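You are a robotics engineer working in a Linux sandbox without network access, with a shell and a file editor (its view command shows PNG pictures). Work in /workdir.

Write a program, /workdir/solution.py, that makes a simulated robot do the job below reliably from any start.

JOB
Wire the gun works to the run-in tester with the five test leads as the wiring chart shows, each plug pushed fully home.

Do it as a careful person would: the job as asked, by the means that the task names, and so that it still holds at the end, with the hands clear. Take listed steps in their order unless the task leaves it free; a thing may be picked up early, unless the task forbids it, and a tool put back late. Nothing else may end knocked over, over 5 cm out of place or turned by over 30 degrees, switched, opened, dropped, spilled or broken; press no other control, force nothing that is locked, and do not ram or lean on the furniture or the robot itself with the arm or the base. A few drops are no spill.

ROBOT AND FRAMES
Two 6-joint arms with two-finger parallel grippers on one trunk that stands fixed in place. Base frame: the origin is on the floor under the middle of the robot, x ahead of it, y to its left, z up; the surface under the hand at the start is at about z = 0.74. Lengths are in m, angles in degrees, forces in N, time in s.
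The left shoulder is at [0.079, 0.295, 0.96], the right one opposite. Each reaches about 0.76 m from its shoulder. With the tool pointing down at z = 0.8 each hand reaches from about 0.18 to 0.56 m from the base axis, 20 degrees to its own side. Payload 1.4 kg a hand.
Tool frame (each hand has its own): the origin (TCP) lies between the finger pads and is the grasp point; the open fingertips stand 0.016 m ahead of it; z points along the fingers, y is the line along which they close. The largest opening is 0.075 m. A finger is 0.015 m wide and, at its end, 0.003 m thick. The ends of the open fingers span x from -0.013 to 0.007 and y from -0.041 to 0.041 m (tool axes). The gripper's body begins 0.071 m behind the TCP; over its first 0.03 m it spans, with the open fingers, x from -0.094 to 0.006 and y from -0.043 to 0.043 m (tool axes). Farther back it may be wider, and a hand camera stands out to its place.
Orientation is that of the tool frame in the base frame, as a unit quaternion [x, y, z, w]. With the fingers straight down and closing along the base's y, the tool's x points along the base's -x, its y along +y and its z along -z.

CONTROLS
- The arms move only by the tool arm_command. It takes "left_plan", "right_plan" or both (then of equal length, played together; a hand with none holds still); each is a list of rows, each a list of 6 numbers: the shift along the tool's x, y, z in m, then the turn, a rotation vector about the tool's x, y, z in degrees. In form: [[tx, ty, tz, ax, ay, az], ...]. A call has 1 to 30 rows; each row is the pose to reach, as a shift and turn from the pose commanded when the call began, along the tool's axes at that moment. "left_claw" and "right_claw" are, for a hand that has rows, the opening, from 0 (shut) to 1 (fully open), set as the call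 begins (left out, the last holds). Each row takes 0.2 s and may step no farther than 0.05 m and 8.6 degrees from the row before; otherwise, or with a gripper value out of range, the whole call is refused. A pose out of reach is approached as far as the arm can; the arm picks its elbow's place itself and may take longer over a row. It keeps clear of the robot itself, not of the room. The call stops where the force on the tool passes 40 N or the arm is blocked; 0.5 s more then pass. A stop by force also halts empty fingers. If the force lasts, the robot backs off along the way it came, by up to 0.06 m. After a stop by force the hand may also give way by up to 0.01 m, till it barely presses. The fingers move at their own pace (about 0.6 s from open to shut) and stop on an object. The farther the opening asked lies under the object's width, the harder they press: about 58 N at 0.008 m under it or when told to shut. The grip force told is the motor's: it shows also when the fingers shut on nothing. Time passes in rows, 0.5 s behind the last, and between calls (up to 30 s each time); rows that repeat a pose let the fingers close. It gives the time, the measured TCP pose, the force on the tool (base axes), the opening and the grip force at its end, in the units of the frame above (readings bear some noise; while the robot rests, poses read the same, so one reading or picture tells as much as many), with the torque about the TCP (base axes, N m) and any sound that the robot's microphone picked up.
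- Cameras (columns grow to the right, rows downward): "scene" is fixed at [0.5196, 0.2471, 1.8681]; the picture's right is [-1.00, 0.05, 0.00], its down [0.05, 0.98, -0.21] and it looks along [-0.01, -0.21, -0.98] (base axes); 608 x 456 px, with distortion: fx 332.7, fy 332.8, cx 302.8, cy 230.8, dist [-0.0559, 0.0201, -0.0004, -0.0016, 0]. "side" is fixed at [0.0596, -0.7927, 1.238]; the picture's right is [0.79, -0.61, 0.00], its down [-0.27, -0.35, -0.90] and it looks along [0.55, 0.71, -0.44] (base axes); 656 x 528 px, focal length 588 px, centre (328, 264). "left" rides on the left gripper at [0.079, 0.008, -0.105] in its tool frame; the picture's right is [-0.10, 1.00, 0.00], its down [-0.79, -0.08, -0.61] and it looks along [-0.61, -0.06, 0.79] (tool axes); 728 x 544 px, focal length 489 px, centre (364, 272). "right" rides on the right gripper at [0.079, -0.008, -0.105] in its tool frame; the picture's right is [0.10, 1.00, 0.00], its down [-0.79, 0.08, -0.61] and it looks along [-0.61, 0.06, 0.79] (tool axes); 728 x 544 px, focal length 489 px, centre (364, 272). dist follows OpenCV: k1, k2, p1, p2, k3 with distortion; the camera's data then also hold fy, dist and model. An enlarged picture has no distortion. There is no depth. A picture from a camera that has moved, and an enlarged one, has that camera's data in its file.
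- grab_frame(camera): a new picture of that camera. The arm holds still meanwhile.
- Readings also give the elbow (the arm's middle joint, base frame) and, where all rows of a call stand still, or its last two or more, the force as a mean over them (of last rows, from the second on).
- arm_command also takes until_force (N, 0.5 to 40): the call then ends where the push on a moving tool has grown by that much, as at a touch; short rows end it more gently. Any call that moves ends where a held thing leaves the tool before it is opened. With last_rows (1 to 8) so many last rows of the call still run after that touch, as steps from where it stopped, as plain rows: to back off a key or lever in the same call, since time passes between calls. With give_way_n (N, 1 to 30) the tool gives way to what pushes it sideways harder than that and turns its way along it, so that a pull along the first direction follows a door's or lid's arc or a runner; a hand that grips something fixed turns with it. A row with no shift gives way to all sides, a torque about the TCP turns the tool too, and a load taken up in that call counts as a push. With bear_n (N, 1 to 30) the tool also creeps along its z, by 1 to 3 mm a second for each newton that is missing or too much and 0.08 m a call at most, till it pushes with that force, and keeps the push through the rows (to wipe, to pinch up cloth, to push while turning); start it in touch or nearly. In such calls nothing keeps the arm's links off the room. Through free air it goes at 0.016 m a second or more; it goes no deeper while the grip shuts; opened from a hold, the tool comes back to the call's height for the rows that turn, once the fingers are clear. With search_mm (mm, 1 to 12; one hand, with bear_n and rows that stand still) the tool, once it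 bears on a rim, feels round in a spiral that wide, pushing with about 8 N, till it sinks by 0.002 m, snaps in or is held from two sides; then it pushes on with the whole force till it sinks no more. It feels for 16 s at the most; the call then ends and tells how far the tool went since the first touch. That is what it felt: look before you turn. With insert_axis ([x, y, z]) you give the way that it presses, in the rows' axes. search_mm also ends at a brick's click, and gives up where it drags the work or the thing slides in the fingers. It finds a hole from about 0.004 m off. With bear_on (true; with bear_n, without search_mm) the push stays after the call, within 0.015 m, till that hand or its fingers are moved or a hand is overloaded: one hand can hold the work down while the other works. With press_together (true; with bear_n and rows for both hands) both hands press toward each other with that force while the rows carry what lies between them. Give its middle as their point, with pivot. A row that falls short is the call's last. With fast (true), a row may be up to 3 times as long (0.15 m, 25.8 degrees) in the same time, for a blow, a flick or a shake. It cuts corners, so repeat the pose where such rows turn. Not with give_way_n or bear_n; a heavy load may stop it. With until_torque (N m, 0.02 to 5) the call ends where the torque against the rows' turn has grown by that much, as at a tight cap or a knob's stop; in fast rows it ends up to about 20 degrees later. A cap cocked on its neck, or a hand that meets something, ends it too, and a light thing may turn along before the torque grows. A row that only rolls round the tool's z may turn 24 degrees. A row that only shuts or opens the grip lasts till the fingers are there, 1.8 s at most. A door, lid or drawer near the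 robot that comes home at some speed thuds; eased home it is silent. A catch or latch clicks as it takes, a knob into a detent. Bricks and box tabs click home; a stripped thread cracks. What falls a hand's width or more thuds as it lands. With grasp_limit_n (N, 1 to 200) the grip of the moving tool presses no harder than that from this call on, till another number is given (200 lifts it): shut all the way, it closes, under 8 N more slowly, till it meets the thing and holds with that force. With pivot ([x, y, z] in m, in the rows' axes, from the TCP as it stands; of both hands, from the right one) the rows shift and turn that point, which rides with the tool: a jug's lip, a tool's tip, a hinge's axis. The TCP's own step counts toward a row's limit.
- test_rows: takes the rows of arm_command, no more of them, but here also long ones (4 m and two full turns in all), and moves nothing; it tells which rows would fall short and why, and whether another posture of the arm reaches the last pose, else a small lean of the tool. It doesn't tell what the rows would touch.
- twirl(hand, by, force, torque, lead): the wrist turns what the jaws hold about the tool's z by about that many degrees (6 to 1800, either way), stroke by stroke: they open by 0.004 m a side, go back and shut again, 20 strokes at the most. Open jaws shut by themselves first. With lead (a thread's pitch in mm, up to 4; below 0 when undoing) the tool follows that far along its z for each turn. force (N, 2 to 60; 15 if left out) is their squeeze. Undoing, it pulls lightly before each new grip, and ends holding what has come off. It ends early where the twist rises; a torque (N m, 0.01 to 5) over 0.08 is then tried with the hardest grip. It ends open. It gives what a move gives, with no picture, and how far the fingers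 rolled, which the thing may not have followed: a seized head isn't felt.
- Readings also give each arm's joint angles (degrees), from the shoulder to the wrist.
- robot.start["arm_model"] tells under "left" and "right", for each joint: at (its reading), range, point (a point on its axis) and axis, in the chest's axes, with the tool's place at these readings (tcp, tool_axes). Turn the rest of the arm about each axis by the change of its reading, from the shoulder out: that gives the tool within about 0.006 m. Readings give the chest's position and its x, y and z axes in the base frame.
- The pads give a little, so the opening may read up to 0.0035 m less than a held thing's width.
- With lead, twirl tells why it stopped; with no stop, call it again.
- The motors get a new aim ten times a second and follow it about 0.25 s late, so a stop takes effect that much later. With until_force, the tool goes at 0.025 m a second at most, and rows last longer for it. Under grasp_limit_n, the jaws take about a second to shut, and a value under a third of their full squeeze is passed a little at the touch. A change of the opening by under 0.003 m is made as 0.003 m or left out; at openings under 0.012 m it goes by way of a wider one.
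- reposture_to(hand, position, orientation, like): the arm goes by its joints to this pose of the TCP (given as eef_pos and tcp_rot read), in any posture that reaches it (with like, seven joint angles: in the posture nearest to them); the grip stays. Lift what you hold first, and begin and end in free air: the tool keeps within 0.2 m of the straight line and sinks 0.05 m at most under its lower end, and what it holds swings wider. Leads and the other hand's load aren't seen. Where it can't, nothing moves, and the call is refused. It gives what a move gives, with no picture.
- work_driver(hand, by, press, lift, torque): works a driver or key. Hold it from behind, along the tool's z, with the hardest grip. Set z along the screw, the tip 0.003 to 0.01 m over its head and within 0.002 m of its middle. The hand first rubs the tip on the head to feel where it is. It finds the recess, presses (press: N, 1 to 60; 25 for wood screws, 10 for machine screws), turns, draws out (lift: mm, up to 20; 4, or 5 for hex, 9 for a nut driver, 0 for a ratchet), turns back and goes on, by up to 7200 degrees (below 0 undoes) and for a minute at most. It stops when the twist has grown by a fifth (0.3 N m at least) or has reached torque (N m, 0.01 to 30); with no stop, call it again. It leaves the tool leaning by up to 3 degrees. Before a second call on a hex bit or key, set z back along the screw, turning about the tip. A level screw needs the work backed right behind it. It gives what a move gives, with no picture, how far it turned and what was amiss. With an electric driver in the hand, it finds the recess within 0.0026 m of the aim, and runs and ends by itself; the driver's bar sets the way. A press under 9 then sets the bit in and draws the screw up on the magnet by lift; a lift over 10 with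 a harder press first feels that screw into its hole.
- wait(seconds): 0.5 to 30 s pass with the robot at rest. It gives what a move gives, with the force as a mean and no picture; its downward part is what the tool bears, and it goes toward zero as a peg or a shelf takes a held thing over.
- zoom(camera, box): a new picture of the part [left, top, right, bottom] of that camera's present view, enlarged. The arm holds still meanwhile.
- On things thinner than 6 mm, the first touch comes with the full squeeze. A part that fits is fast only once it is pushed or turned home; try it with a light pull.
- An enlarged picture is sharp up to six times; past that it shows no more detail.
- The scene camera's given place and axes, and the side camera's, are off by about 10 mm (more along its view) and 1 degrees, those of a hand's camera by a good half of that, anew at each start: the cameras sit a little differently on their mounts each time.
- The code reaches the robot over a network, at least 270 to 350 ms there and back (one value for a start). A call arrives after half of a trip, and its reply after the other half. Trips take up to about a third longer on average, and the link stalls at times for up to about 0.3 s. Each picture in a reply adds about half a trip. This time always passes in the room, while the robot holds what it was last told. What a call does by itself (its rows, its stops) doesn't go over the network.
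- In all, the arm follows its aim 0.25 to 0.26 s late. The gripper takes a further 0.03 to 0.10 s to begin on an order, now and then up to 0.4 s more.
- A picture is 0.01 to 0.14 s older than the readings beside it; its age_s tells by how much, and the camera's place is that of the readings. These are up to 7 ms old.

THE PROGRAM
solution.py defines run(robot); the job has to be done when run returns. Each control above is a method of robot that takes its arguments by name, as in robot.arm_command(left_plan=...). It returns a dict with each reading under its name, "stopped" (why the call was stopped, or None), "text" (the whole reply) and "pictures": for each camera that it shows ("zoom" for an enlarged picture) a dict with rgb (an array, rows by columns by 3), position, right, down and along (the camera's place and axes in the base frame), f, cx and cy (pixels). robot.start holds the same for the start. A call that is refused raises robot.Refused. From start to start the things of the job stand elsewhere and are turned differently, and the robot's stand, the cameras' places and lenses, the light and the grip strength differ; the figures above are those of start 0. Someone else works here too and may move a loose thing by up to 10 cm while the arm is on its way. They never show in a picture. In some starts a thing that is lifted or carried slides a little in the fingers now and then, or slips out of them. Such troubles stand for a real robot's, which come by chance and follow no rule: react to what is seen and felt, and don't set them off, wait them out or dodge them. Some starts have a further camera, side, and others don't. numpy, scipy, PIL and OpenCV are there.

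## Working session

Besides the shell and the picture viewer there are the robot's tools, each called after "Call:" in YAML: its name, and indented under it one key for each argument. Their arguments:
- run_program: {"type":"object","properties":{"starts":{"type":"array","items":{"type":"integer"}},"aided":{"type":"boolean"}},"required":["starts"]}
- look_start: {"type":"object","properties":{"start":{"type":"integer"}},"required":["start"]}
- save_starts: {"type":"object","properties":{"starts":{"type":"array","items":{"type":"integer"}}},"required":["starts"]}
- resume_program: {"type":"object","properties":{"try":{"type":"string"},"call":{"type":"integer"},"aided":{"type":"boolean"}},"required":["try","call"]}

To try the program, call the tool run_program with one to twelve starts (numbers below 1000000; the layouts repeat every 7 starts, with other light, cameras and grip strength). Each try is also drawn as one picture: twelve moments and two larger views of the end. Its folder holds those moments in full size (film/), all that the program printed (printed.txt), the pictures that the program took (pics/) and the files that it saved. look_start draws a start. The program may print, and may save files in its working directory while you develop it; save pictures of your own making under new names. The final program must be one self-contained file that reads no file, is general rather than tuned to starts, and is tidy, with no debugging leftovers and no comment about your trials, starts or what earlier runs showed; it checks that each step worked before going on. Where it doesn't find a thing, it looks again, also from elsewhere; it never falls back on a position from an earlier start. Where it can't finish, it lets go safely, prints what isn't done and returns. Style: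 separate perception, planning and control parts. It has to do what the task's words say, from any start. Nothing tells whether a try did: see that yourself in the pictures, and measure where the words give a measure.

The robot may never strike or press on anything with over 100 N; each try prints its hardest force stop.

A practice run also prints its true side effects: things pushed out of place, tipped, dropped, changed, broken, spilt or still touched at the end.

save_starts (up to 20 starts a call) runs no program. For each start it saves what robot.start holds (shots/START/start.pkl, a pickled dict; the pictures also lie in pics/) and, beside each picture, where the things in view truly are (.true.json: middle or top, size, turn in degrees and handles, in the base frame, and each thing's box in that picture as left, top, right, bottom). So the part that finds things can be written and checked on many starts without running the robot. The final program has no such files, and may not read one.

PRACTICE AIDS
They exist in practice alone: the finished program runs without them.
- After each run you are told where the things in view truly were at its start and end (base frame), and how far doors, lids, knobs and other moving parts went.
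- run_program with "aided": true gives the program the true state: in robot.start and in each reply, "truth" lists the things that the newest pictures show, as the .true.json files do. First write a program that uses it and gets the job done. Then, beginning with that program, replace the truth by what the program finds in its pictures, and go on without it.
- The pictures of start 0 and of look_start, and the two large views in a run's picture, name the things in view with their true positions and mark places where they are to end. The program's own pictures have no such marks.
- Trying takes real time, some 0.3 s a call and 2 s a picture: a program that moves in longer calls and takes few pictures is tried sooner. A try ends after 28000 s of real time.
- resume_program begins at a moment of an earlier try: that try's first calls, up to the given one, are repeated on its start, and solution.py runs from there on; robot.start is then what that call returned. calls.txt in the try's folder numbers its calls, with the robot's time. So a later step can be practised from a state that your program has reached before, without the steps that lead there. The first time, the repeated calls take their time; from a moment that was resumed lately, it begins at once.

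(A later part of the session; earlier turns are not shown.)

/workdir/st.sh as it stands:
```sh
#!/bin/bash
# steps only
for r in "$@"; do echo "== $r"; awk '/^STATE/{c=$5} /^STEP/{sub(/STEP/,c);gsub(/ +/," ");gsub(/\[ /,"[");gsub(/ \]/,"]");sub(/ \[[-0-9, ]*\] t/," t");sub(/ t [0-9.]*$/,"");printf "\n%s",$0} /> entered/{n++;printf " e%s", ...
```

Call:
run_program:
  starts: [113,114,115,116,117,118,119,120,121,122,123,124]

```text
start 113: the program ran to its end; ended at 1726 s after 933 calls; force stops 0; side effects: none; picture: runs/038_start113/film.png
truly, at the start (base frame, m): brown test lead middle [0.588, -0.315, 0.743]; brown plug middle [0.441, -0.362, 0.747], turned 45.0 degrees; brown plug middle [0.433, -0.315, 0.747], turned 49.0 degrees; blue test lead middle [0.534, 0.293, 0.743]; blue plug middle [0.43, 0.186, 0.747], turned -42.0 degrees; blue plug middle [0.429, 0.234, 0.747], turned -5.0 degrees; green test lead middle [0.581, 0.413, 0.743]; green plug middle [0.438, 0.356, 0.747], turned 50.0 degrees; green plug middle [0.427, 0.403, 0.747], turned 54.0 degrees; red test lead middle [0.526, -0.542, 0.743]; red plug middle [0.389, -0.473, 0.747], turned 33.0 degrees; red plug middle [0.417, -0.434, 0.747], turned -72.0 degrees; yellow test lead middle [0.522, 0.527, 0.743]; yellow plug middle [0.381, 0.464, 0.747], turned 15.0 degrees; yellow plug middle [0.368, 0.51, 0.747], turned -47.0 degrees
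truly, at the end (base frame, m): brown test lead middle [0.34, 0.049, 0.752]; brown plug middle [0.467, 0.213, 0.776], turned 90.0 degrees; brown plug middle [0.467, -0.111, 0.776], turned -14.0 degrees; blue test lead middle [0.434, -0.025, 0.755]; blue plug middle [0.467, -0.067, 0.776], turned -86.0 degrees; blue plug middle [0.467, 0.169, 0.776], turned -33.0 degrees; green test lead middle [0.383, -0.004, 0.76]; green plug middle [0.467, 0.125, 0.776], turned 39.0 degrees; green plug middle [0.467, -0.199, 0.776], turned -91.0 degrees; red test lead middle [0.371, -0.082, 0.756]; red plug middle [0.467, -0.243, 0.776], turned -72.0 degrees; red plug middle [0.467, 0.081, 0.776], turned -71.0 degrees; yellow test lead middle [0.338, -0.058, 0.755]; yellow plug middle [0.467, -0.155, 0.776], turned -94.0 degrees; yellow plug middle [0.467, 0.037, 0.776], turned -74.0 degrees
Trying again, as the blue lead would not follow.
Beginning anew, as the left hand was stopped on its way.
Trying again, as the left hand is held back.
Trying again, as the left hand is held back.
Trying again, as the left hand is held back.

start 114: the program ran to its end; ended at 2551 s after 1445 calls; force stops 0; side effects: none; picture: runs/038_start114/film.png
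truly, at the start (base frame, m): brown test lead middle [0.493, -0.415, 0.744]; brown plug middle [0.361, -0.371, 0.747], turned -52.0 degrees; brown plug middle [0.384, -0.329, 0.747], turned -39.0 degrees; blue test lead middle [0.566, 0.3, 0.743]; blue plug middle [0.406, 0.311, 0.747], turned 83.0 degrees; blue plug middle [0.43, 0.356, 0.747], turned -10.0 degrees; green test lead middle [0.678, 0.343, 0.743]; green plug middle [0.529, 0.302, 0.747], turned 20.0 degrees; green plug middle [0.524, 0.36, 0.747], turned 68.0 degrees; red test lead middle [0.688, -0.357, 0.743]; red plug middle [0.572, -0.459, 0.747], turned 65.0 degrees; red plug middle [0.546, -0.419, 0.747], turned -137.0 degrees; yellow test lead middle [0.536, 0.412, 0.743]; yellow plug middle [0.381, 0.44, 0.747], turned -57.0 degrees; yellow plug middle [0.408, 0.48, 0.747], turned -9.0 degrees
truly, at the end (base frame, m): brown test lead middle [0.371, 0.005, 0.752]; brown plug middle [0.467, 0.213, 0.776], turned 89.0 degrees; brown plug middle [0.467, -0.111, 0.776], turned 70.0 degrees; blue test lead middle [0.41, 0.112, 0.765]; blue plug middle [0.467, 0.169, 0.776], turned -80.0 degrees; blue plug middle [0.467, -0.067, 0.776], turned 66.0 degrees; green test lead middle [0.368, -0.027, 0.775]; green plug middle [0.467, -0.199, 0.776], turned 92.0 degrees; green plug middle [0.467, 0.125, 0.776], turned 90.0 degrees; red test lead middle [0.426, -0.076, 0.761]; red plug middle [0.467, 0.081, 0.776], turned 90.0 degrees; red plug middle [0.467, -0.243, 0.776], turned 176.0 degrees; yellow test lead middle [0.379, -0.084, 0.755]; yellow plug middle [0.467, 0.037, 0.776], turned -72.0 degrees; yellow plug middle [0.467, -0.155, 0.776], turned -89.0 degrees
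Trying again, as the red lead would not follow.
Trying again, as the right hand was stopped on its way.
Left for later, as the green lead hangs over the bench's edge.
Trying again, as the green lead would not follow.
Trying again, as the left hand was stopped on its way.
Left for later, as the green lead hangs over the bench's edge.
Trying again, as the green lead would not follow.

start 115: the program ran to its end; ended at 1413 s after 750 calls; force stops 0; side effects: none; picture: runs/038_start115/film.png
truly, at the start (base frame, m): brown test lead middle [0.571, -0.322, 0.743]; brown plug middle [0.42, -0.353, 0.747], turned 39.0 degrees; brown plug middle [0.418, -0.305, 0.747], turned 43.0 degrees; blue test lead middle [0.571, 0.308, 0.743]; blue plug middle [0.418, 0.323, 0.747], turned 7.0 degrees; blue plug middle [0.43, 0.37, 0.747], turned 64.0 degrees; green test lead middle [0.68, 0.399, 0.744]; green plug middle [0.527, 0.371, 0.747], turned 114.0 degrees; green plug middle [0.528, 0.419, 0.747], turned 18.0 degrees; red test lead middle [0.656, -0.408, 0.743]; red plug middle [0.532, -0.5, 0.747], turned 7.0 degrees; red plug middle [0.51, -0.457, 0.747], turned -35.0 degrees; yellow test lead middle [0.616, 0.459, 0.743]; yellow plug middle [0.465, 0.484, 0.747], turned -25.0 degrees; yellow plug middle [0.478, 0.53, 0.747], turned -109.0 degrees
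truly, at the end (base frame, m): brown test lead middle [0.34, 0.05, 0.752]; brown plug middle [0.467, 0.213, 0.776], turned 89.0 degrees; brown plug middle [0.467, -0.111, 0.776], turned -62.0 degrees; blue test lead middle [0.326, 0.048, 0.753]; blue plug middle [0.467, 0.169, 0.776], turned -78.0 degrees; blue plug middle [0.467, -0.067, 0.776], turned -61.0 degrees; green test lead middle [0.339, -0.037, 0.753]; green plug middle [0.467, 0.125, 0.776], turned -74.0 degrees; green plug middle [0.467, -0.199, 0.776], turned -89.0 degrees; red test lead middle [0.388, -0.076, 0.764]; red plug middle [0.467, 0.081, 0.776], turned -54.0 degrees; red plug middle [0.467, -0.243, 0.776], turned -67.0 degrees; yellow test lead middle [0.337, -0.06, 0.761]; yellow plug middle [0.467, -0.155, 0.776], turned -86.0 degrees; yellow plug middle [0.467, 0.037, 0.776], turned -75.0 degrees

start 116: the program ran to its end; ended at 1329 s after 727 calls; force stops 1, the hardest at 40 N; side effects: none; picture: runs/038_start116/film.png
truly, at the start (base frame, m): brown test lead middle [0.573, -0.324, 0.743]; brown plug middle [0.429, -0.336, 0.747], turned -23.0 degrees; brown plug middle [0.419, -0.29, 0.747], turned 113.0 degrees; blue test lead middle [0.535, 0.282, 0.744]; blue plug middle [0.379, 0.269, 0.747], turned -128.0 degrees; blue plug middle [0.401, 0.312, 0.747], turned -3.0 degrees; green test lead middle [0.557, 0.35, 0.743]; green plug middle [0.407, 0.385, 0.747], turned 26.0 degrees; green plug middle [0.425, 0.43, 0.747], turned 19.0 degrees; red test lead middle [0.587, -0.445, 0.743]; red plug middle [0.442, -0.499, 0.747], turned -9.0 degrees; red plug middle [0.433, -0.452, 0.747], turned -51.0 degrees; yellow test lead middle [0.622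, 0.451, 0.743]; yellow plug middle [0.485, 0.521, 0.747], turned -36.0 degrees; yellow plug middle [0.513, 0.56, 0.747], turned -99.0 degrees
truly, at the end (base frame, m): brown test lead middle [0.343, 0.059, 0.752]; brown plug middle [0.467, 0.213, 0.776], turned 89.0 degrees; brown plug middle [0.467, -0.111, 0.776], turned -46.0 degrees; blue test lead middle [0.35, 0.052, 0.753]; blue plug middle [0.467, -0.067, 0.776], turned -69.0 degrees; blue plug middle [0.467, 0.169, 0.776], turned -60.0 degrees; green test lead middle [0.387, -0.039, 0.76]; green plug middle [0.467, 0.125, 0.776], turned -63.0 degrees; green plug middle [0.467, -0.199, 0.776], turned 89.0 degrees; red test lead middle [0.34, -0.086, 0.753]; red plug middle [0.467, 0.081, 0.776], turned -28.0 degrees; red plug middle [0.467, -0.243, 0.776], turned -60.0 degrees; yellow test lead middle [0.338, -0.058, 0.761]; yellow plug middle [0.467, 0.037, 0.776], turned -120.0 degrees; yellow plug middle [0.467, -0.155, 0.776], turned 89.0 degrees

start 117: the program ran to its end; ended at 1769 s after 989 calls; force stops 0; side effects: none; picture: runs/038_start117/film.png
truly, at the start (base frame, m): brown test lead middle [0.557, -0.385, 0.743]; brown plug middle [0.406, -0.357, 0.747], turned 65.0 degrees; brown plug middle [0.421, -0.313, 0.747], turned 83.0 degrees; blue test lead middle [0.538, 0.199, 0.773]; blue plug middle [0.413, 0.241, 0.747], turned 74.0 degrees; blue plug middle [0.435, 0.284, 0.747], turned -42.0 degrees; green test lead middle [0.638, 0.323, 0.743]; green plug middle [0.484, 0.333, 0.747], turned 24.0 degrees; green plug middle [0.495, 0.38, 0.747], turned 28.0 degrees; red test lead middle [0.604, -0.435, 0.743]; red plug middle [0.459, -0.489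, 0.747], turned 170.0 degrees; red plug middle [0.451, -0.443, 0.747], turned -6.0 degrees; yellow test lead middle [0.522, 0.546, 0.743]; yellow plug middle [0.377, 0.493, 0.747], turned 11.0 degrees; yellow plug middle [0.368, 0.54, 0.747], turned -51.0 degrees
truly, at the end (base frame, m): brown test lead middle [0.396, 0.043, 0.762]; brown plug middle [0.467, -0.111, 0.776], turned -21.0 degrees; brown plug middle [0.467, 0.213, 0.776], turned 91.0 degrees; blue test lead middle [0.365, 0.086, 0.755]; blue plug middle [0.467, 0.169, 0.776], turned -81.0 degrees; blue plug middle [0.467, -0.067, 0.776], turned 91.0 degrees; green test lead middle [0.45, -0.009, 0.785]; green plug middle [0.467, 0.125, 0.776], turned 86.0 degrees; green plug middle [0.467, -0.199, 0.776], turned -90.0 degrees; red test lead middle [0.369, -0.101, 0.757]; red plug middle [0.467, -0.243, 0.776], turned -105.0 degrees; red plug middle [0.467, 0.081, 0.776], turned -41.0 degrees; yellow test lead middle [0.348, -0.047, 0.755]; yellow plug middle [0.467, -0.155, 0.776], turned -88.0 degrees; yellow plug middle [0.467, 0.037, 0.776], turned -109.0 degrees
Trying again, as the brown lead would not follow.
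Trying again, as the red lead would not follow.
Trying again, as the red lead would not follow.

start 118: the program ran to its end; ended at 1675 s after 947 calls; force stops 0; side effects: ri brown lead a on the floor; ri brown lead b on the floor; picture: runs/038_start118/film.png
truly, at the start (base frame, m): brown test lead middle [0.644, -0.363, 0.743]; brown plug middle [0.49, -0.355, 0.747], turned 46.0 degrees; brown plug middle [0.5, -0.308, 0.747], turned 166.0 degrees; blue test lead middle [0.517, 0.29, 0.743]; blue plug middle [0.419, 0.177, 0.747], turned -52.0 degrees; blue plug middle [0.42, 0.225, 0.747], turned -1.0 degrees; green test lead middle [0.553, 0.428, 0.743]; green plug middle [0.435, 0.329, 0.747], turned 36.0 degrees; green plug middle [0.409, 0.37, 0.747], turned -156.0 degrees; red test lead middle [0.513, -0.281, 0.773]; red plug middle [0.381, -0.337, 0.747], turned 53.0 degrees; red plug middle [0.375, -0.29, 0.747], turned 70.0 degrees; yellow test lead middle [0.544, 0.536, 0.743]; yellow plug middle [0.398, 0.483, 0.747], turned -152.0 degrees; yellow plug middle [0.39, 0.531, 0.747], turned -32.0 degrees; wiring chart middle [0.678, 0.004, 0.907], turned -95.0 degrees
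truly, at the end (base frame, m): brown test lead middle [0.295, -0.392, 0.004]; brown plug middle [0.172, -0.321, 0.007], turned -32.0 degrees; blue test lead middle [0.36, 0.038, 0.754]; blue plug middle [0.467, -0.067, 0.776], turned -98.0 degrees; blue plug middle [0.467, 0.169, 0.776], turned -54.0 degrees; green test lead middle [0.365, -0.035, 0.757]; green plug middle [0.467, -0.199, 0.776], turned -91.0 degrees; green plug middle [0.467, 0.125, 0.776], turned -71.0 degrees; red test lead middle [0.341, -0.093, 0.763]; red plug middle [0.467, 0.081, 0.776], turned -56.0 degrees; red plug middle [0.467, -0.243, 0.776], turned 34.0 degrees; yellow test lead middle [0.359, -0.057, 0.76]; yellow plug middle [0.467, 0.037, 0.776], turned -83.0 degrees; yellow plug middle [0.467, -0.155, 0.776], turned -94.0 degrees
Left for later, as no plug of the brown lead can be taken.
Left for later, as no plug of the brown lead can be taken.
Left for later, as no plug of the brown lead can be taken.
Left for later, as no plug of the brown lead can be taken.
Left for later, as no plug of the brown lead can be taken.
Left for later, as no plug of the brown lead can be taken.

start 119: the program ran to its end; ended at 1209 s after 682 calls; force stops 0; side effects: none; picture: runs/038_start119/film.png
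truly, at the start (base frame, m): brown test lead middle [0.541, -0.326, 0.743]; brown plug middle [0.388, -0.349, 0.747], turned 36.0 degrees; brown plug middle [0.388, -0.301, 0.747], turned 40.0 degrees; blue test lead middle [0.532, 0.314, 0.749]; blue plug middle [0.389, 0.269, 0.747], turned 49.0 degrees; blue plug middle [0.378, 0.316, 0.747], turned 11.0 degrees; green test lead middle [0.62, 0.291, 0.743]; green plug middle [0.465, 0.284, 0.747], turned 59.0 degrees; green plug middle [0.471, 0.332, 0.747], turned 52.0 degrees; red test lead middle [0.546, -0.43, 0.743]; red plug middle [0.392, -0.436, 0.747], turned -27.0 degrees; red plug middle [0.397, -0.388, 0.747], turned -69.0 degrees; yellow test lead middle [0.63, 0.448, 0.743]; yellow plug middle [0.48, 0.416, 0.747], turned 3.0 degrees; yellow plug middle [0.477, 0.464, 0.747], turned -59.0 degrees; wiring chart middle [0.692, 0.004, 0.907], turned -89.0 degrees
truly, at the end (base frame, m): brown test lead middle [0.339, 0.05, 0.757]; brown plug middle [0.467, 0.213, 0.776], turned 90.0 degrees; brown plug middle [0.467, -0.111, 0.776], turned -7.0 degrees; blue test lead middle [0.332, 0.073, 0.755]; blue plug middle [0.467, 0.169, 0.776], turned -74.0 degrees; blue plug middle [0.467, -0.067, 0.776], turned -72.0 degrees; green test lead middle [0.366, -0.036, 0.763]; green plug middle [0.467, -0.199, 0.776], turned -94.0 degrees; green plug middle [0.467, 0.125, 0.776], turned -84.0 degrees; red test lead middle [0.383, -0.073, 0.761]; red plug middle [0.467, 0.081, 0.776], turned -84.0 degrees; red plug middle [0.467, -0.243, 0.776], turned -81.0 degrees; yellow test lead middle [0.344, -0.047, 0.764]; yellow plug middle [0.467, 0.037, 0.776], turned -78.0 degrees; yellow plug middle [0.467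, -0.155, 0.776], turned -92.0 degrees

start 120: the program ran to its end; ended at 1894 s after 1127 calls; force stops 0; side effects: none; picture: runs/038_start120/film.png
truly, at the start (base frame, m): brown test lead middle [0.588, -0.315, 0.743]; brown plug middle [0.441, -0.362, 0.747], turned 45.0 degrees; brown plug middle [0.433, -0.315, 0.747], turned 49.0 degrees; blue test lead middle [0.534, 0.293, 0.743]; blue plug middle [0.43, 0.186, 0.747], turned -42.0 degrees; blue plug middle [0.429, 0.234, 0.747], turned -5.0 degrees; green test lead middle [0.581, 0.413, 0.743]; green plug middle [0.438, 0.356, 0.747], turned 50.0 degrees; green plug middle [0.427, 0.403, 0.747], turned 54.0 degrees; red test lead middle [0.526, -0.542, 0.743]; red plug middle [0.389, -0.473, 0.747], turned 33.0 degrees; red plug middle [0.417, -0.434, 0.747], turned -72.0 degrees; yellow test lead middle [0.522, 0.527, 0.743]; yellow plug middle [0.381, 0.464, 0.747], turned 15.0 degrees; yellow plug middle [0.368, 0.51, 0.747], turned -47.0 degrees
truly, at the end (base frame, m): brown test lead middle [0.34, 0.05, 0.752]; brown plug middle [0.467, 0.213, 0.776], turned 89.0 degrees; brown plug middle [0.467, -0.111, 0.776], turned -61.0 degrees; blue test lead middle [0.391, 0.032, 0.751]; blue plug middle [0.467, -0.067, 0.776], turned -159.0 degrees; blue plug middle [0.467, 0.169, 0.776], turned 72.0 degrees; green test lead middle [0.421, -0.013, 0.77]; green plug middle [0.467, -0.199, 0.776], turned 87.0 degrees; green plug middle [0.467, 0.125, 0.776], turned 69.0 degrees; red test lead middle [0.371, -0.082, 0.756]; red plug middle [0.467, -0.243, 0.776], turned -77.0 degrees; red plug middle [0.467, 0.081, 0.776], turned -71.0 degrees; yellow test lead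 middle [0.338, -0.057, 0.755]; yellow plug middle [0.467, -0.155, 0.776], turned -93.0 degrees; yellow plug middle [0.467, 0.037, 0.776], turned -55.0 degrees
Trying again, as the blue lead is no longer where it was.
Trying again, as the yellow lead is no longer where it was.
Trying again, as the left hand is held back.
Trying again, as the left hand is held back.
Trying again, as the green lead is no longer where it was.
Trying again, as the green lead would not follow.
Trying again, as the green plug is not properly between the fingers.
Trying again, as the green plug is not properly between the fingers.
Trying again, as the green plug has moved out of reach.
Trying again, as the green lead would not follow.
Trying again, as the left hand is held back.
Left for later, as the green lead would not go into the tester.
Trying again, as the green lead is no longer where it was.

start 121: the program ran to its end; ended at 1029 s after 547 calls; force stops 0; side effects: none; picture: runs/038_start121/film.png
truly, at the start (base frame, m): brown test lead middle [0.493, -0.415, 0.744]; brown plug middle [0.361, -0.371, 0.747], turned -52.0 degrees; brown plug middle [0.384, -0.329, 0.747], turned -39.0 degrees; blue test lead middle [0.566, 0.3, 0.743]; blue plug middle [0.406, 0.311, 0.747], turned 83.0 degrees; blue plug middle [0.43, 0.356, 0.747], turned -10.0 degrees; green test lead middle [0.678, 0.343, 0.743]; green plug middle [0.529, 0.302, 0.747], turned 20.0 degrees; green plug middle [0.524, 0.36, 0.747], turned 68.0 degrees; red test lead middle [0.688, -0.357, 0.743]; red plug middle [0.572, -0.459, 0.747], turned 65.0 degrees; red plug middle [0.546, -0.419, 0.747], turned -137.0 degrees; yellow test lead middle [0.536, 0.412, 0.743]; yellow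 plug middle [0.381, 0.44, 0.747], turned -57.0 degrees; yellow plug middle [0.408, 0.48, 0.747], turned -9.0 degrees
truly, at the end (base frame, m): brown test lead middle [0.378, -0.002, 0.752]; brown plug middle [0.467, 0.212, 0.776], turned 90.0 degrees; brown plug middle [0.467, -0.111, 0.776], turned -78.0 degrees; blue test lead middle [0.402, 0.108, 0.76]; blue plug middle [0.467, 0.169, 0.776], turned -90.0 degrees; blue plug middle [0.467, -0.067, 0.776], turned -76.0 degrees; green test lead middle [0.593, 0.55, 0.76]; green plug middle [0.537, 0.401, 0.747], turned 165.0 degrees; green plug middle [0.46, 0.533, 0.747], turned 66.0 degrees; red test lead middle [0.543, -0.325, 0.743]; red plug middle [0.552, -0.535, 0.747], turned 82.0 degrees; red plug middle [0.387, -0.151, 0.747], turned 9.0 degrees; yellow test lead middle [0.537, 0.416, 0.743]; yellow plug middle [0.382, 0.44, 0.747], turned -164.0 degrees; yellow plug middle [0.408, 0.48, 0.747], turned 34.0 degrees
Trying again, as the right hand was stopped on its way.
Left for later, as the green lead hangs over the bench's edge.
Trying again, as the red lead would not follow.
Trying again, as the red lead would not follow.
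Beginning anew, as the right hand cannot reach its goal.

start 122: the program ran to its end; ended at 1479 s after 813 calls; force stops 0; side effects: none; picture: runs/038_start122/film.png
truly, at the start (base frame, m): brown test lead middle [0.571, -0.322, 0.743]; brown plug middle [0.42, -0.353, 0.747], turned 39.0 degrees; brown plug middle [0.418, -0.305, 0.747], turned 43.0 degrees; blue test lead middle [0.571, 0.308, 0.743]; blue plug middle [0.418, 0.323, 0.747], turned 7.0 degrees; blue plug middle [0.43, 0.37, 0.747], turned 64.0 degrees; green test lead middle [0.68, 0.399, 0.744]; green plug middle [0.527, 0.371, 0.747], turned 114.0 degrees; green plug middle [0.528, 0.419, 0.747], turned 18.0 degrees; red test lead middle [0.656, -0.408, 0.743]; red plug middle [0.532, -0.5, 0.747], turned 7.0 degrees; red plug middle [0.51, -0.457, 0.747], turned -35.0 degrees; yellow test lead middle [0.616, 0.459, 0.743]; yellow plug middle [0.465, 0.484, 0.747], turned -25.0 degrees; yellow plug middle [0.478, 0.53, 0.747], turned -109.0 degrees
truly, at the end (base frame, m): brown test lead middle [0.34, 0.049, 0.752]; brown plug middle [0.467, 0.213, 0.776], turned 89.0 degrees; brown plug middle [0.467, -0.111, 0.776], turned 21.0 degrees; blue test lead middle [0.326, 0.048, 0.753]; blue plug middle [0.467, 0.169, 0.776], turned -53.0 degrees; blue plug middle [0.467, -0.067, 0.776], turned -64.0 degrees; green test lead middle [0.339, -0.037, 0.755]; green plug middle [0.467, 0.125, 0.776], turned -71.0 degrees; green plug middle [0.467, -0.199, 0.776], turned -90.0 degrees; red test lead middle [0.456, -0.133, 0.787]; red plug middle [0.467, 0.081, 0.776], turned 91.0 degrees; red plug middle [0.467, -0.243, 0.776], turned -96.0 degrees; yellow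 test lead middle [0.342, -0.055, 0.765]; yellow plug middle [0.467, 0.037, 0.776], turned -70.0 degrees; yellow plug middle [0.467, -0.155, 0.776], turned -97.0 degrees
Trying again, as the red plug has tipped in the fingers.

start 123: the program ran to its end; ended at 1467 s after 804 calls; force stops 0; side effects: none; picture: runs/038_start123/film.png
truly, at the start (base frame, m): brown test lead middle [0.573, -0.324, 0.743]; brown plug middle [0.429, -0.336, 0.747], turned -23.0 degrees; brown plug middle [0.419, -0.29, 0.747], turned 113.0 degrees; blue test lead middle [0.535, 0.282, 0.744]; blue plug middle [0.379, 0.269, 0.747], turned -128.0 degrees; blue plug middle [0.401, 0.312, 0.747], turned -3.0 degrees; green test lead middle [0.557, 0.35, 0.743]; green plug middle [0.407, 0.385, 0.747], turned 26.0 degrees; green plug middle [0.425, 0.43, 0.747], turned 19.0 degrees; red test lead middle [0.587, -0.445, 0.743]; red plug middle [0.442, -0.499, 0.747], turned -9.0 degrees; red plug middle [0.433, -0.452, 0.747], turned -51.0 degrees; yellow test lead middle [0.622, 0.451, 0.743]; yellow plug middle [0.485, 0.521, 0.747], turned -36.0 degrees; yellow plug middle [0.513, 0.56, 0.747], turned -99.0 degrees
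truly, at the end (base frame, m): brown test lead middle [0.342, 0.05, 0.752]; brown plug middle [0.467, 0.213, 0.776], turned 90.0 degrees; brown plug middle [0.467, -0.111, 0.776], turned -64.0 degrees; blue test lead middle [0.351, 0.055, 0.752]; blue plug middle [0.467, -0.067, 0.776], turned -54.0 degrees; blue plug middle [0.467, 0.169, 0.776], turned -70.0 degrees; green test lead middle [0.394, -0.03, 0.763]; green plug middle [0.467, 0.125, 0.776], turned -90.0 degrees; green plug middle [0.467, -0.199, 0.776], turned 89.0 degrees; red test lead middle [0.373, -0.084, 0.765]; red plug middle [0.467, 0.081, 0.776], turned -86.0 degrees; red plug middle [0.467, -0.243, 0.776], turned -77.0 degrees; yellow test lead middle [0.383, -0.068, 0.769]; yellow plug middle [0.467, -0.155, 0.776], turned -24.0 degrees; yellow plug middle [0.467, 0.037, 0.776], turned -45.0 degrees

start 124: the program ran to its end; ended at 1235 s after 694 calls; force stops 0; side effects: none; picture: runs/038_start124/film.png
truly, at the start (base frame, m): brown test lead middle [0.557, -0.385, 0.743]; brown plug middle [0.406, -0.357, 0.747], turned 65.0 degrees; brown plug middle [0.421, -0.313, 0.747], turned 83.0 degrees; blue test lead middle [0.538, 0.199, 0.773]; blue plug middle [0.413, 0.241, 0.747], turned 74.0 degrees; blue plug middle [0.435, 0.284, 0.747], turned -42.0 degrees; green test lead middle [0.638, 0.323, 0.743]; green plug middle [0.484, 0.333, 0.747], turned 24.0 degrees; green plug middle [0.495, 0.38, 0.747], turned 28.0 degrees; red test lead middle [0.604, -0.435, 0.743]; red plug middle [0.459, -0.489, 0.747], turned 170.0 degrees; red plug middle [0.451, -0.443, 0.747], turned -6.0 degrees; yellow test lead middle [0.522, 0.546, 0.743]; yellow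 plug middle [0.377, 0.493, 0.747], turned 11.0 degrees; yellow plug middle [0.368, 0.54, 0.747], turned -51.0 degrees
truly, at the end (base frame, m): brown test lead middle [0.397, 0.012, 0.757]; brown plug middle [0.467, -0.111, 0.776], turned 85.0 degrees; brown plug middle [0.467, 0.213, 0.776], turned 91.0 degrees; blue test lead middle [0.36, 0.076, 0.754]; blue plug middle [0.467, 0.169, 0.776], turned -77.0 degrees; blue plug middle [0.467, -0.067, 0.776], turned -125.0 degrees; green test lead middle [0.376, -0.045, 0.763]; green plug middle [0.467, 0.125, 0.776], turned -78.0 degrees; green plug middle [0.467, -0.199, 0.776], turned -92.0 degrees; red test lead middle [0.385, -0.077, 0.763]; red plug middle [0.467, 0.081, 0.776], turned -88.0 degrees; red plug middle [0.467, -0.243, 0.776], turned -76.0 degrees; yellow test lead middle [0.359, -0.055, 0.758]; yellow plug middle [0.467, 0.037, 0.776], turned -85.0 degrees; yellow plug middle [0.467, -0.155, 0.776], turned -94.0 degrees
```

```bash
cd /workdir; export OMP_NUM_THREADS=1; ./st.sh 038_start118 038_start121 038_start114 | cut -c1-190; tail -22 runs/038_start121/log.txt | cut -c1-200
```

```text
== 038_start118

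84 drag blue L [.39 .17] 179 r22 -> [.39 -.02]
110 drag blue L [.25 .16] 161 r3 -> [.33 -.04]
125 IN blue L [.33 -.03] -119 tester P8! P15! g0.9
159 drag blue L [.39 -.02] -108 f12 -> [.35 -.12]
182 drag blue L [.34 -.11] -123 r3 -> [.29 -0.1]
197 IN blue L [.29 -.09] -132 gun P8 e11.5 P15! g0.1
244 drag red R [.35 -.34] -173 r3 -> [.39 -.54]
280 drag red R [.35 -.28] -172 r3 -> [.29 -.06]
296 IN red R [.29 -.06] 122 gun P8 e11.9 P15! g1.
332 drag red R [.39 -.51] -129 r3 -> [.35 -.12]
348 IN red R [.35 -.11] 82 tester P8! P15! g0.8
405 drag green L [.39 .36] -148 r3 -> [.35 .14]
420 IN green L [.34 .14] -97 tester P8 e10.7 P15! g1.
475 pull green L [.35 .21] 173 r3 -> [.26 .24]
498 IN green L [.34 .26] 18 gun P8 e11.4 P15! g1.
553 drag brown R [.46 -.35] 168 r3 -> [.39 -.54]
589 pull brown R [.58 -.50] 172 r33 -> [.26 -.56]
623 pull brown R [.60 -.50] 171 r33 -> [.26 -.56] <LATER no plug of the brown lead can be taken.>
674 drag yellow L [.38 .48] -171 r3 -> [.33 .14]
690 IN yellow L [.31 .14] -113 tester P8 e11.3 P15! g0.5
726 IN yellow L [.36 .52] 80 gun P8 e11.3 P15! g1. g0.2 g0.3 g-0.6 g-0.1 g-0.2 g0.1 g0.2 g0.2 <LATER no plug of the brown lead can be taken.> g0.2 g0.3 g-0.7 g0. g-0.1 g-0. g0.2 g0.2 <LATER 
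END [('brown', 'gun'), ('brown', 'tester')]
== 038_start121

84 drag brown R [.35 -.32] 151 r3 -> [.39 -0.1]
99 IN brown R [.39 -.13] 81 gun P8 e12. P15! g1.1
135 drag brown R [.37 -.43] -154 r3 -> [.35 -.06]
152 IN brown R [.35 -.05] 103 tester P8 e10.9 P15! g0.8
199 drag blue L [.39 .30] 167 r3 -> [.29 .04]
214 IN blue L [.29 .04] -117 tester P8 e12.9 P15! g1.
251 drag blue L [.41 .35] -175 r3 -> [.39 -.02]
276 drag blue L [.39 .00] -109 r3 -> [.35 -0.1]
301 drag blue L [.39 -.00] -88 f12 -> [.35 -.08]
316 IN blue L [.36 -.01] -97 gun P8 e12.3 P15! g0.7
371 IN green R [.20 .09] 88 tester < R stopped.>
395 drag green L [.50 .36] 171 r3 -> [.31 .12]
412 IN green L [.31 .11] -110 tester P8 e10.6 P15! g1.1 <LATER the green lead hangs over the bench's edge.> P0 P0 P0!
498 drag red R [.35 -.12] 115 r3 -> [.27 -.52] < red lead would not follow.>
533 pull red R [.58 -.41] 62 f33 -> [.56 -.32] < red lead would not follow.> <Beginning anew, as the R hand cannot reach its goal.>
core.Setback: the R hand cannot reach its goal
core.Setback: the R hand cannot reach its goal
== 038_start114

80 drag brown R [.35 -.32] 150 r3 -> [.39 -0.1]
95 IN brown R [.39 -.13] 80 gun P8 e11.7 P15! g0.4
139 drag brown R [.37 -.44] -151 r3 -> [.35 -.06]
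155 IN brown R [.35 -.05] 101 tester P8 e11.5 P15! g-1.
202 drag blue L [.38 .30] 167 r3 -> [.29 .04]
217 IN blue L [.29 .04] -117 tester P8 e11.1 P15! g1.
257 drag blue L [.40 .35] -175 r3 -> [.39 -.02]
282 drag blue L [.39 .01] -104 r3 -> [.37 -0.1]
307 drag blue L [.41 -.00] -83 f12 -> [.37 -.06]
322 IN blue L [.36 -.02] -99 gun P8 e13.3 P15! g1.
369 drag red R [.35 -.12] 115 r3 -> [.27 -.52] < red lead would not follow.>
406 pull red R [.57 -.41] 64 r-8 -> [.54 -0.3]
443 pull red R [.38 -.19] 124 f3 -> [.32 -.32]
467 IN red R [.49 -.48] -79 tester P8 e11.2 P15! g0.3
526 pull red R [.22 -.27] -142 r-8 -> [.34 -.24]
550 drag red R [.31 -.29] -91 f3 -> [.43 -.32]
565 IN red R [.42 -.32] -51 gun P8 e11. P15! g0.3
612 drag yellow L [.36 .44] 144 r3 -> [.29 .08]
627 IN yellow L [.28 .07] -113 tester P8 e11.1 P15! g1.2
691 pull yellow L [.32 .46] 75 f3 -> [.32 .36]
713 IN yellow L [.35 .39] 24 gun P8 e9.8 P15! g1.2
772 drag green L [.39 .24] -157 r12 -> [.27 .54]
811 IN green L [.26 .53] 131 tester P8 e10.1 P15! g0.8
879 IN green R [.20 -.04] 84 gun < R stopped.> <LATER the green lead hangs over the bench's edge.> P0 P0 P0! < green lead would not follow.> g0.4 g0. g0.1 g-0. g-0.4 g-0.1 g0.4 g0.2
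987 drag green L [.39 .12] -21 f12 -> [.39 -.04]
1014 IN green L [.37 -.02] -40 tester P8 e10.7 P15! g1.2
1073 pull green L [.22 .23] -140 r-8 -> [0.5 .26]
1107 pull green L [.47 .29] 62 f3 -> [0.3 .34]
1143 pull green L [.31 .27] 70 r3 -> [.28 .18]
1185 IN green L [.20 -.17] -91 gun < L stopped.> <LATER the green lead hangs over the bench's edge.> P0 P0 P0! < green lead would not follow.> g0.1 g0. g0.3 g0.2 g-0.6 g-0. g0.3 g0.2
1285 pull green L [.40 .26] -139 r3 -> [.26 .46]
1319 drag green L [.25 .25] -25 f-8 -> [.39 0.3]
1336 IN green L [.38 .29] 8 tester P8 e10.4 P15! g0.1
1372 IN green L [.50 .49] 59 gun P8 e8.3 P15! g0.3 g0.1 g-0. g0.2 g-0.6 g0.2 g-0.6 g-0.2 g0.2 g0.3 g0.2
END []
    self.move(*(start + end if self.path(start + end, 0.22) else start + [easy] + end), opening=opening)
    ~~~~~~~~~^^^^^^^^^^^^^^^^^^^^^^^^^^^^^^^^^^^^^^^^^^^^^^^^^^^^^^^^^^^^^^^^^^^^^^^^^^^^^^^^^^^^^^^^^^^
  File "/workdir/core.py", line 1413, in move
    raise Setback(f"the {self.hand} hand cannot reach its goal")
core.Setback: the right hand cannot reach its goal

During handling of the above exception, another exception occurred:

Traceback (most recent call last):
  File "/workdir/dev.py", line 95, in main
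    rec.limit=limit;job=Job(arms,b);job.active=arms.get(m.get('active'));undone=job.wire()
                                                                                ~~~~~~~~^^
  File "/workdir/core.py", line 2176, in wire
    self.active.withdraw()
    ~~~~~~~~~~~~~~~~~~~~^^
  File "/workdir/core.py", line 1498, in withdraw
    self.move(self.raised(self.pose))
    ~~~~~~~~~^^^^^^^^^^^^^^^^^^^^^^^^
  File "/workdir/core.py", line 1413, in move
    raise Setback(f"the {self.hand} hand cannot reach its goal")
core.Setback: the right hand cannot reach its goal
```

```bash
cd /workdir; wc -l src/*.py; cat src/k_job.py
```

```text
   223 src/a_geometry.py
   249 src/b_panels.py
   172 src/c_plugs.py
    88 src/d_calib.py
   209 src/e_bench.py
    99 src/f_chart.py
   273 src/g_plan.py
   212 src/h_arm.py
   109 src/i_survey.py
   301 src/j_skills.py
   259 src/k_job.py
  2194 total


# =============================================================================
# Control: the job
# =============================================================================

MOST_STEPS = 9              # for one plug at a go
MOST_FREEINGS = 3
MOST_ROUNDS = 6
HOME_GAP = 0.001
PINCH_GAP = 0.0014          # what a lead behind a plug leaves at the least
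SOCKET_VIEWS = ((0, 15), (25, 25), (-25, 25))       # heading from the arm's bearing, tilt


class Job:
    def __init__(self, arms, bench):
        self.arms, self.bench = arms, bench
        self.active = None
        self.tried, self.pinches = [], []

    def use(self, arm):
        """Parks the other arm, so that this one has the bench to itself."""
        if self.active not in (None, arm):
            park(self.active)
        self.active = arm
        return arm

    def look_round(self, poses=SCAN_POSES):
        """Scans, one by one, the halves of the bench that have not been seen since something moved."""
        for arm in sorted(self.arms.values(), key=lambda arm: arm is not self.active):
            if (arm.hand, poses) not in self.bench.scanned:
                scan(self.use(arm), self.bench, poses)
                yield

    def glance(self, plug):
        """Looks at a plug that the active hand has just laid down."""
        arm, middle = self.active, apply(plug, PLUG_MIDDLE)
        bearing = arm.kinematics.bearing(middle)
        for heading, distance in product((np.clip(bearing, -30, 30), bearing), (0.28, 0.24)):
            target = arm.viewpoint(middle, tool_rotation(heading, 0), distance, 170)
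            if arm.kinematics.reaches(target):
                arm.travel(target, opening=FULL_OPENING)
                self.bench.absorb(arm.look())
                return

    @contextmanager
    def handling(self, arm, colour):
        """A piece of work on a lead, which leaves things tidy where it goes wrong."""
        handling = Handling(self.use(arm), self.bench, colour)
        try:
            yield handling
        except Setback as setback:
            print(f"Trying again, as {setback}.")
            self.bench.forget()
            handling.give_up()

    def is_new(self, step, place, most=2):
        """Whether this kind of step is still worth a try at this place."""
        return sum(kind == step and np.linalg.norm(place[:2, 3] - at[:2, 3]) < 0.014 for kind, at in self.tried) < most

    def plug_in(self, colour, arm, plug, kind):
        self.tried.append(("plug in", plug))
        gap = None
        with self.handling(arm, colour) as handling:
            handling.take(plug, PLUGGING_GRIP)
            self.bench.forget()
            if handling.plug_in(kind):
                gap = measure_gap(arm, self.bench, colour, kind)
        if handling.carried and (gap is None or gap > HOME_GAP):
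            self.make_sure(colour, kind)

    def drag(self, colour, arm, plug, grip, poses):
        self.tried.append(("drag", plug))
        with self.handling(arm, colour) as handling:
            handling.take(plug, grip)
            self.bench.forget()
            handling.drag(poses)
            handling.check_hold()
            self.glance(handling.put_down())

    def pull(self, colour, arm, stretch, grip, poses):
        self.tried.append(("pull", stretch))
        with self.handling(arm, colour) as handling:
            handling.pinch(stretch, grip)
            self.bench.forget()
            handling.drag(poses)
            handling.put_down()

    def inspect(self, colour, kind):
        """How far a plug stands out from its socket; None where no view shows it there."""
        arm = self.use(next(arm for hand, arm in self.arms.items() if OWN_PANEL[hand] == kind))
        middle = apply(self.bench.socket(colour, kind), PLUG_MIDDLE)
        for heading, tilt in SOCKET_VIEWS:
            rotation = tool_rotation(np.clip(arm.kinematics.bearing(middle), -30, 30) + heading, tilt)
            target = arm.viewpoint(middle, rotation, 0.22, 150)
            if arm.kinematics.reaches(target):
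                arm.travel(target, opening=FULL_OPENING)
                gap = measure_gap(arm, self.bench, colour, kind)
                if gap is not None:
                    return gap
        return None

    def make_sure(self, colour, kind):
        """Looks whether a plug is fully home, and pushes it again if it stands out."""
        for pushes_left in (2, 1, 0):
            gap = self.inspect(colour, kind)
            if gap is None:
                self.bench.seated.discard((colour, kind))
                self.bench.forget()
                return False
            self.bench.seated.add((colour, kind))
            if gap < HOME_GAP or not pushes_left:
                return gap < HOME_GAP
            if pushes_left == 1 and gap > PINCH_GAP and self.free_pinched_lead(colour, kind):
                return False
            with self.handling(able_arms(self.arms.values(), self.bench.socket(colour, kind))[0], colour) as handling:
                handling.press_home(handling.take_in_socket(kind, gap))

    def free_pinched_lead(self, colour, kind):
        """Takes out a plug that has another lead caught behind it, and moves that; tells whether it has."""
        bench = self.bench
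        bench.forget()
        bench.absorb(self.active.look())
        other = bench.lead_under(colour, kind)
        if other is None or self.pinches.count((colour, kind)) > 1:
            return False
        print(f"The {colour} plug pinches the {other} lead against the {kind}.")
        self.pinches.append((colour, kind))
        self.unplug(colour, kind)
        if (other, kind) in bench.seated:
            self.unplug(other, kind)
        elif not bench.anchors(other):
            self.disentangle(other)
        return True

    def advance(self, colour, kind):
        """Takes the next step toward a socket, looking round as far as it takes to find one."""
        bench = self.bench
        for _ in chain([None], self.look_round(), self.look_round(SEARCH_POSES)):
            plugs = [plug for _, plug in bench.loose_plugs(colour)]
            urgent = urgent_plugs(bench, plugs, bench.socket(colour, kind))
            if self.bring(colour, kind, urgent) or (bench.scanned or not urgent) and self.bring(colour, kind, plugs):
                return
            if len(bench.scanned) > 1 and (plugs or bench.hangs_over(colour)):
                break
        if not plugs and bench.hangs_over(colour):
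            raise Unfinished(f"the {colour} lead hangs over the bench's edge")
        if not self.pull_on(colour, [*plugs, None]):
            raise Unfinished(f"no plug of the {colour} lead can be taken")

    def bring(self, colour, kind, plugs):
        """Plugs in one of these plugs, or else drags one to where it can be; tells whether either was tried."""
        bench, arms = self.bench, list(self.arms.values())
        socket = bench.socket(colour, kind)
        takers = able_arms(arms, socket) if plugs else []
        if plan := plan_plugging(bench, colour, [plug for plug in plugs if self.is_new("plug in", plug)], takers):
            self.plug_in(colour, *plan, kind)
        elif plan := plan_drag(bench, colour, [plug for plug in plugs if self.is_new("drag", plug) and bench.scanned],
                               arms, takers, socket[:3, 3]):
            self.drag(colour, *plan)
        return plan is not None

    def pull_on(self, colour, plugs):
        """Draws the first of these plugs that allows it into the open by its lead; tells whether one did."""
        for plug in plugs:
            stretches = [place for place in self.bench.free_stretches(colour, plug) if self.is_new("pull", place[0], 1)]
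            if plan := plan_pull(self.bench, colour, plug, stretches, self.arms.values()):
                self.pull(colour, *plan)
                return True
        return False

    def disentangle(self, colour):
        """Frees a loose lead that lies over a fixture or has a plug that cannot be taken."""
        bench, arms = self.bench, list(self.arms.values())
        for _ in range(MOST_FREEINGS):
            list(self.look_round())
            plugs = [plug for _, plug in bench.loose_plugs(colour)]
            stuck = stuck_plugs(bench, colour, plugs, arms)
            draped = any(bench.runs_onto_fixture(colour, plug) for plug in plugs)
            if len(plugs) == 2 and not stuck and not draped:
                return
            if draped or not self.pull_on(colour, stuck):
                free = [plug for plug in plugs if not any(plug is other for other in stuck)]
                plan = plan_drawing_out(bench, colour, free, arms)
                if plan is None:
                    return
                self.drag(colour, *plan)

    def unplug(self, colour, kind):
        """Takes a plug out of its socket again and lays it on the bench."""
        list(self.look_round())
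        if plan := plan_unplugging(self.bench, colour, kind, self.arms.values()):
            with self.handling(plan[0], colour) as handling:
                self.bench.forget()
                handling.unplug(kind, plan[1])

    def connect(self, colour):
        """Plugs in both ends of a lead."""
        if not self.bench.anchors(colour):
            self.disentangle(colour)
        while self.bench.open_ends(colour):
            kind = first_end(self.bench, colour)
            for _ in range(MOST_STEPS):
                self.advance(colour, kind)
                if (colour, kind) in self.bench.seated:
                    break
            else:
                raise Unfinished(f"the {colour} lead would not go into the {kind}")

    def connect_all(self):
        """Gives each lead with an open end one go."""
        bench = self.bench
        waiting = [colour for colour in bench.wiring if bench.open_ends(colour)]
        while waiting:
            begun = [colour for colour in waiting if bench.anchors(colour)]
            if not begun:
                list(self.look_round())
            colour = choose_lead(bench, begun or waiting)
            waiting.remove(colour)
            try:
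                self.connect(colour)
            except Unfinished as reason:
                print(f"Left for later, as {reason}.")
                for kind in bench.panels:           # or the next leads would bury it
                    if (colour, kind) in bench.seated:
                        self.unplug(colour, kind)

    def wire(self):
        """Works and checks in rounds; gives the (colour, panel) of the plugs that are not home."""
        bench = self.bench
        undone = ends = [(colour, kind) for kind in bench.panels for colour in
                         sorted(bench.wiring, key=lambda colour: bench.wiring[colour][kind])]
        for _ in range(MOST_ROUNDS):
            self.tried.clear()
            try:
                self.connect_all()
                undone = [end for end in ends if not (end in bench.seated and self.make_sure(*end))]
            except Setback as setback:
                print(f"Beginning anew, as {setback}.")
                bench.forget()
                self.active.withdraw()
            if not undone:
                break
        return undone


def run(robot):
    arms = {hand: Arm(robot, hand) for hand in HANDS}
    try:
        panels, labels = survey(arms)
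        job = Job(arms, Bench(panels, read_chart(arms, panels, labels)))
        for colour, kind in job.wire():
            print(f"Not done: the {colour} lead is not plugged fully home in the {kind}.")
    except (Setback, Unfinished, robot.Refused) as reason:
        print(f"Not done: the wiring was broken off, as {reason}.")
    for arm in arms.values():
        with suppress(Setback, robot.Refused):
            arm.withdraw()
            park(arm)
```

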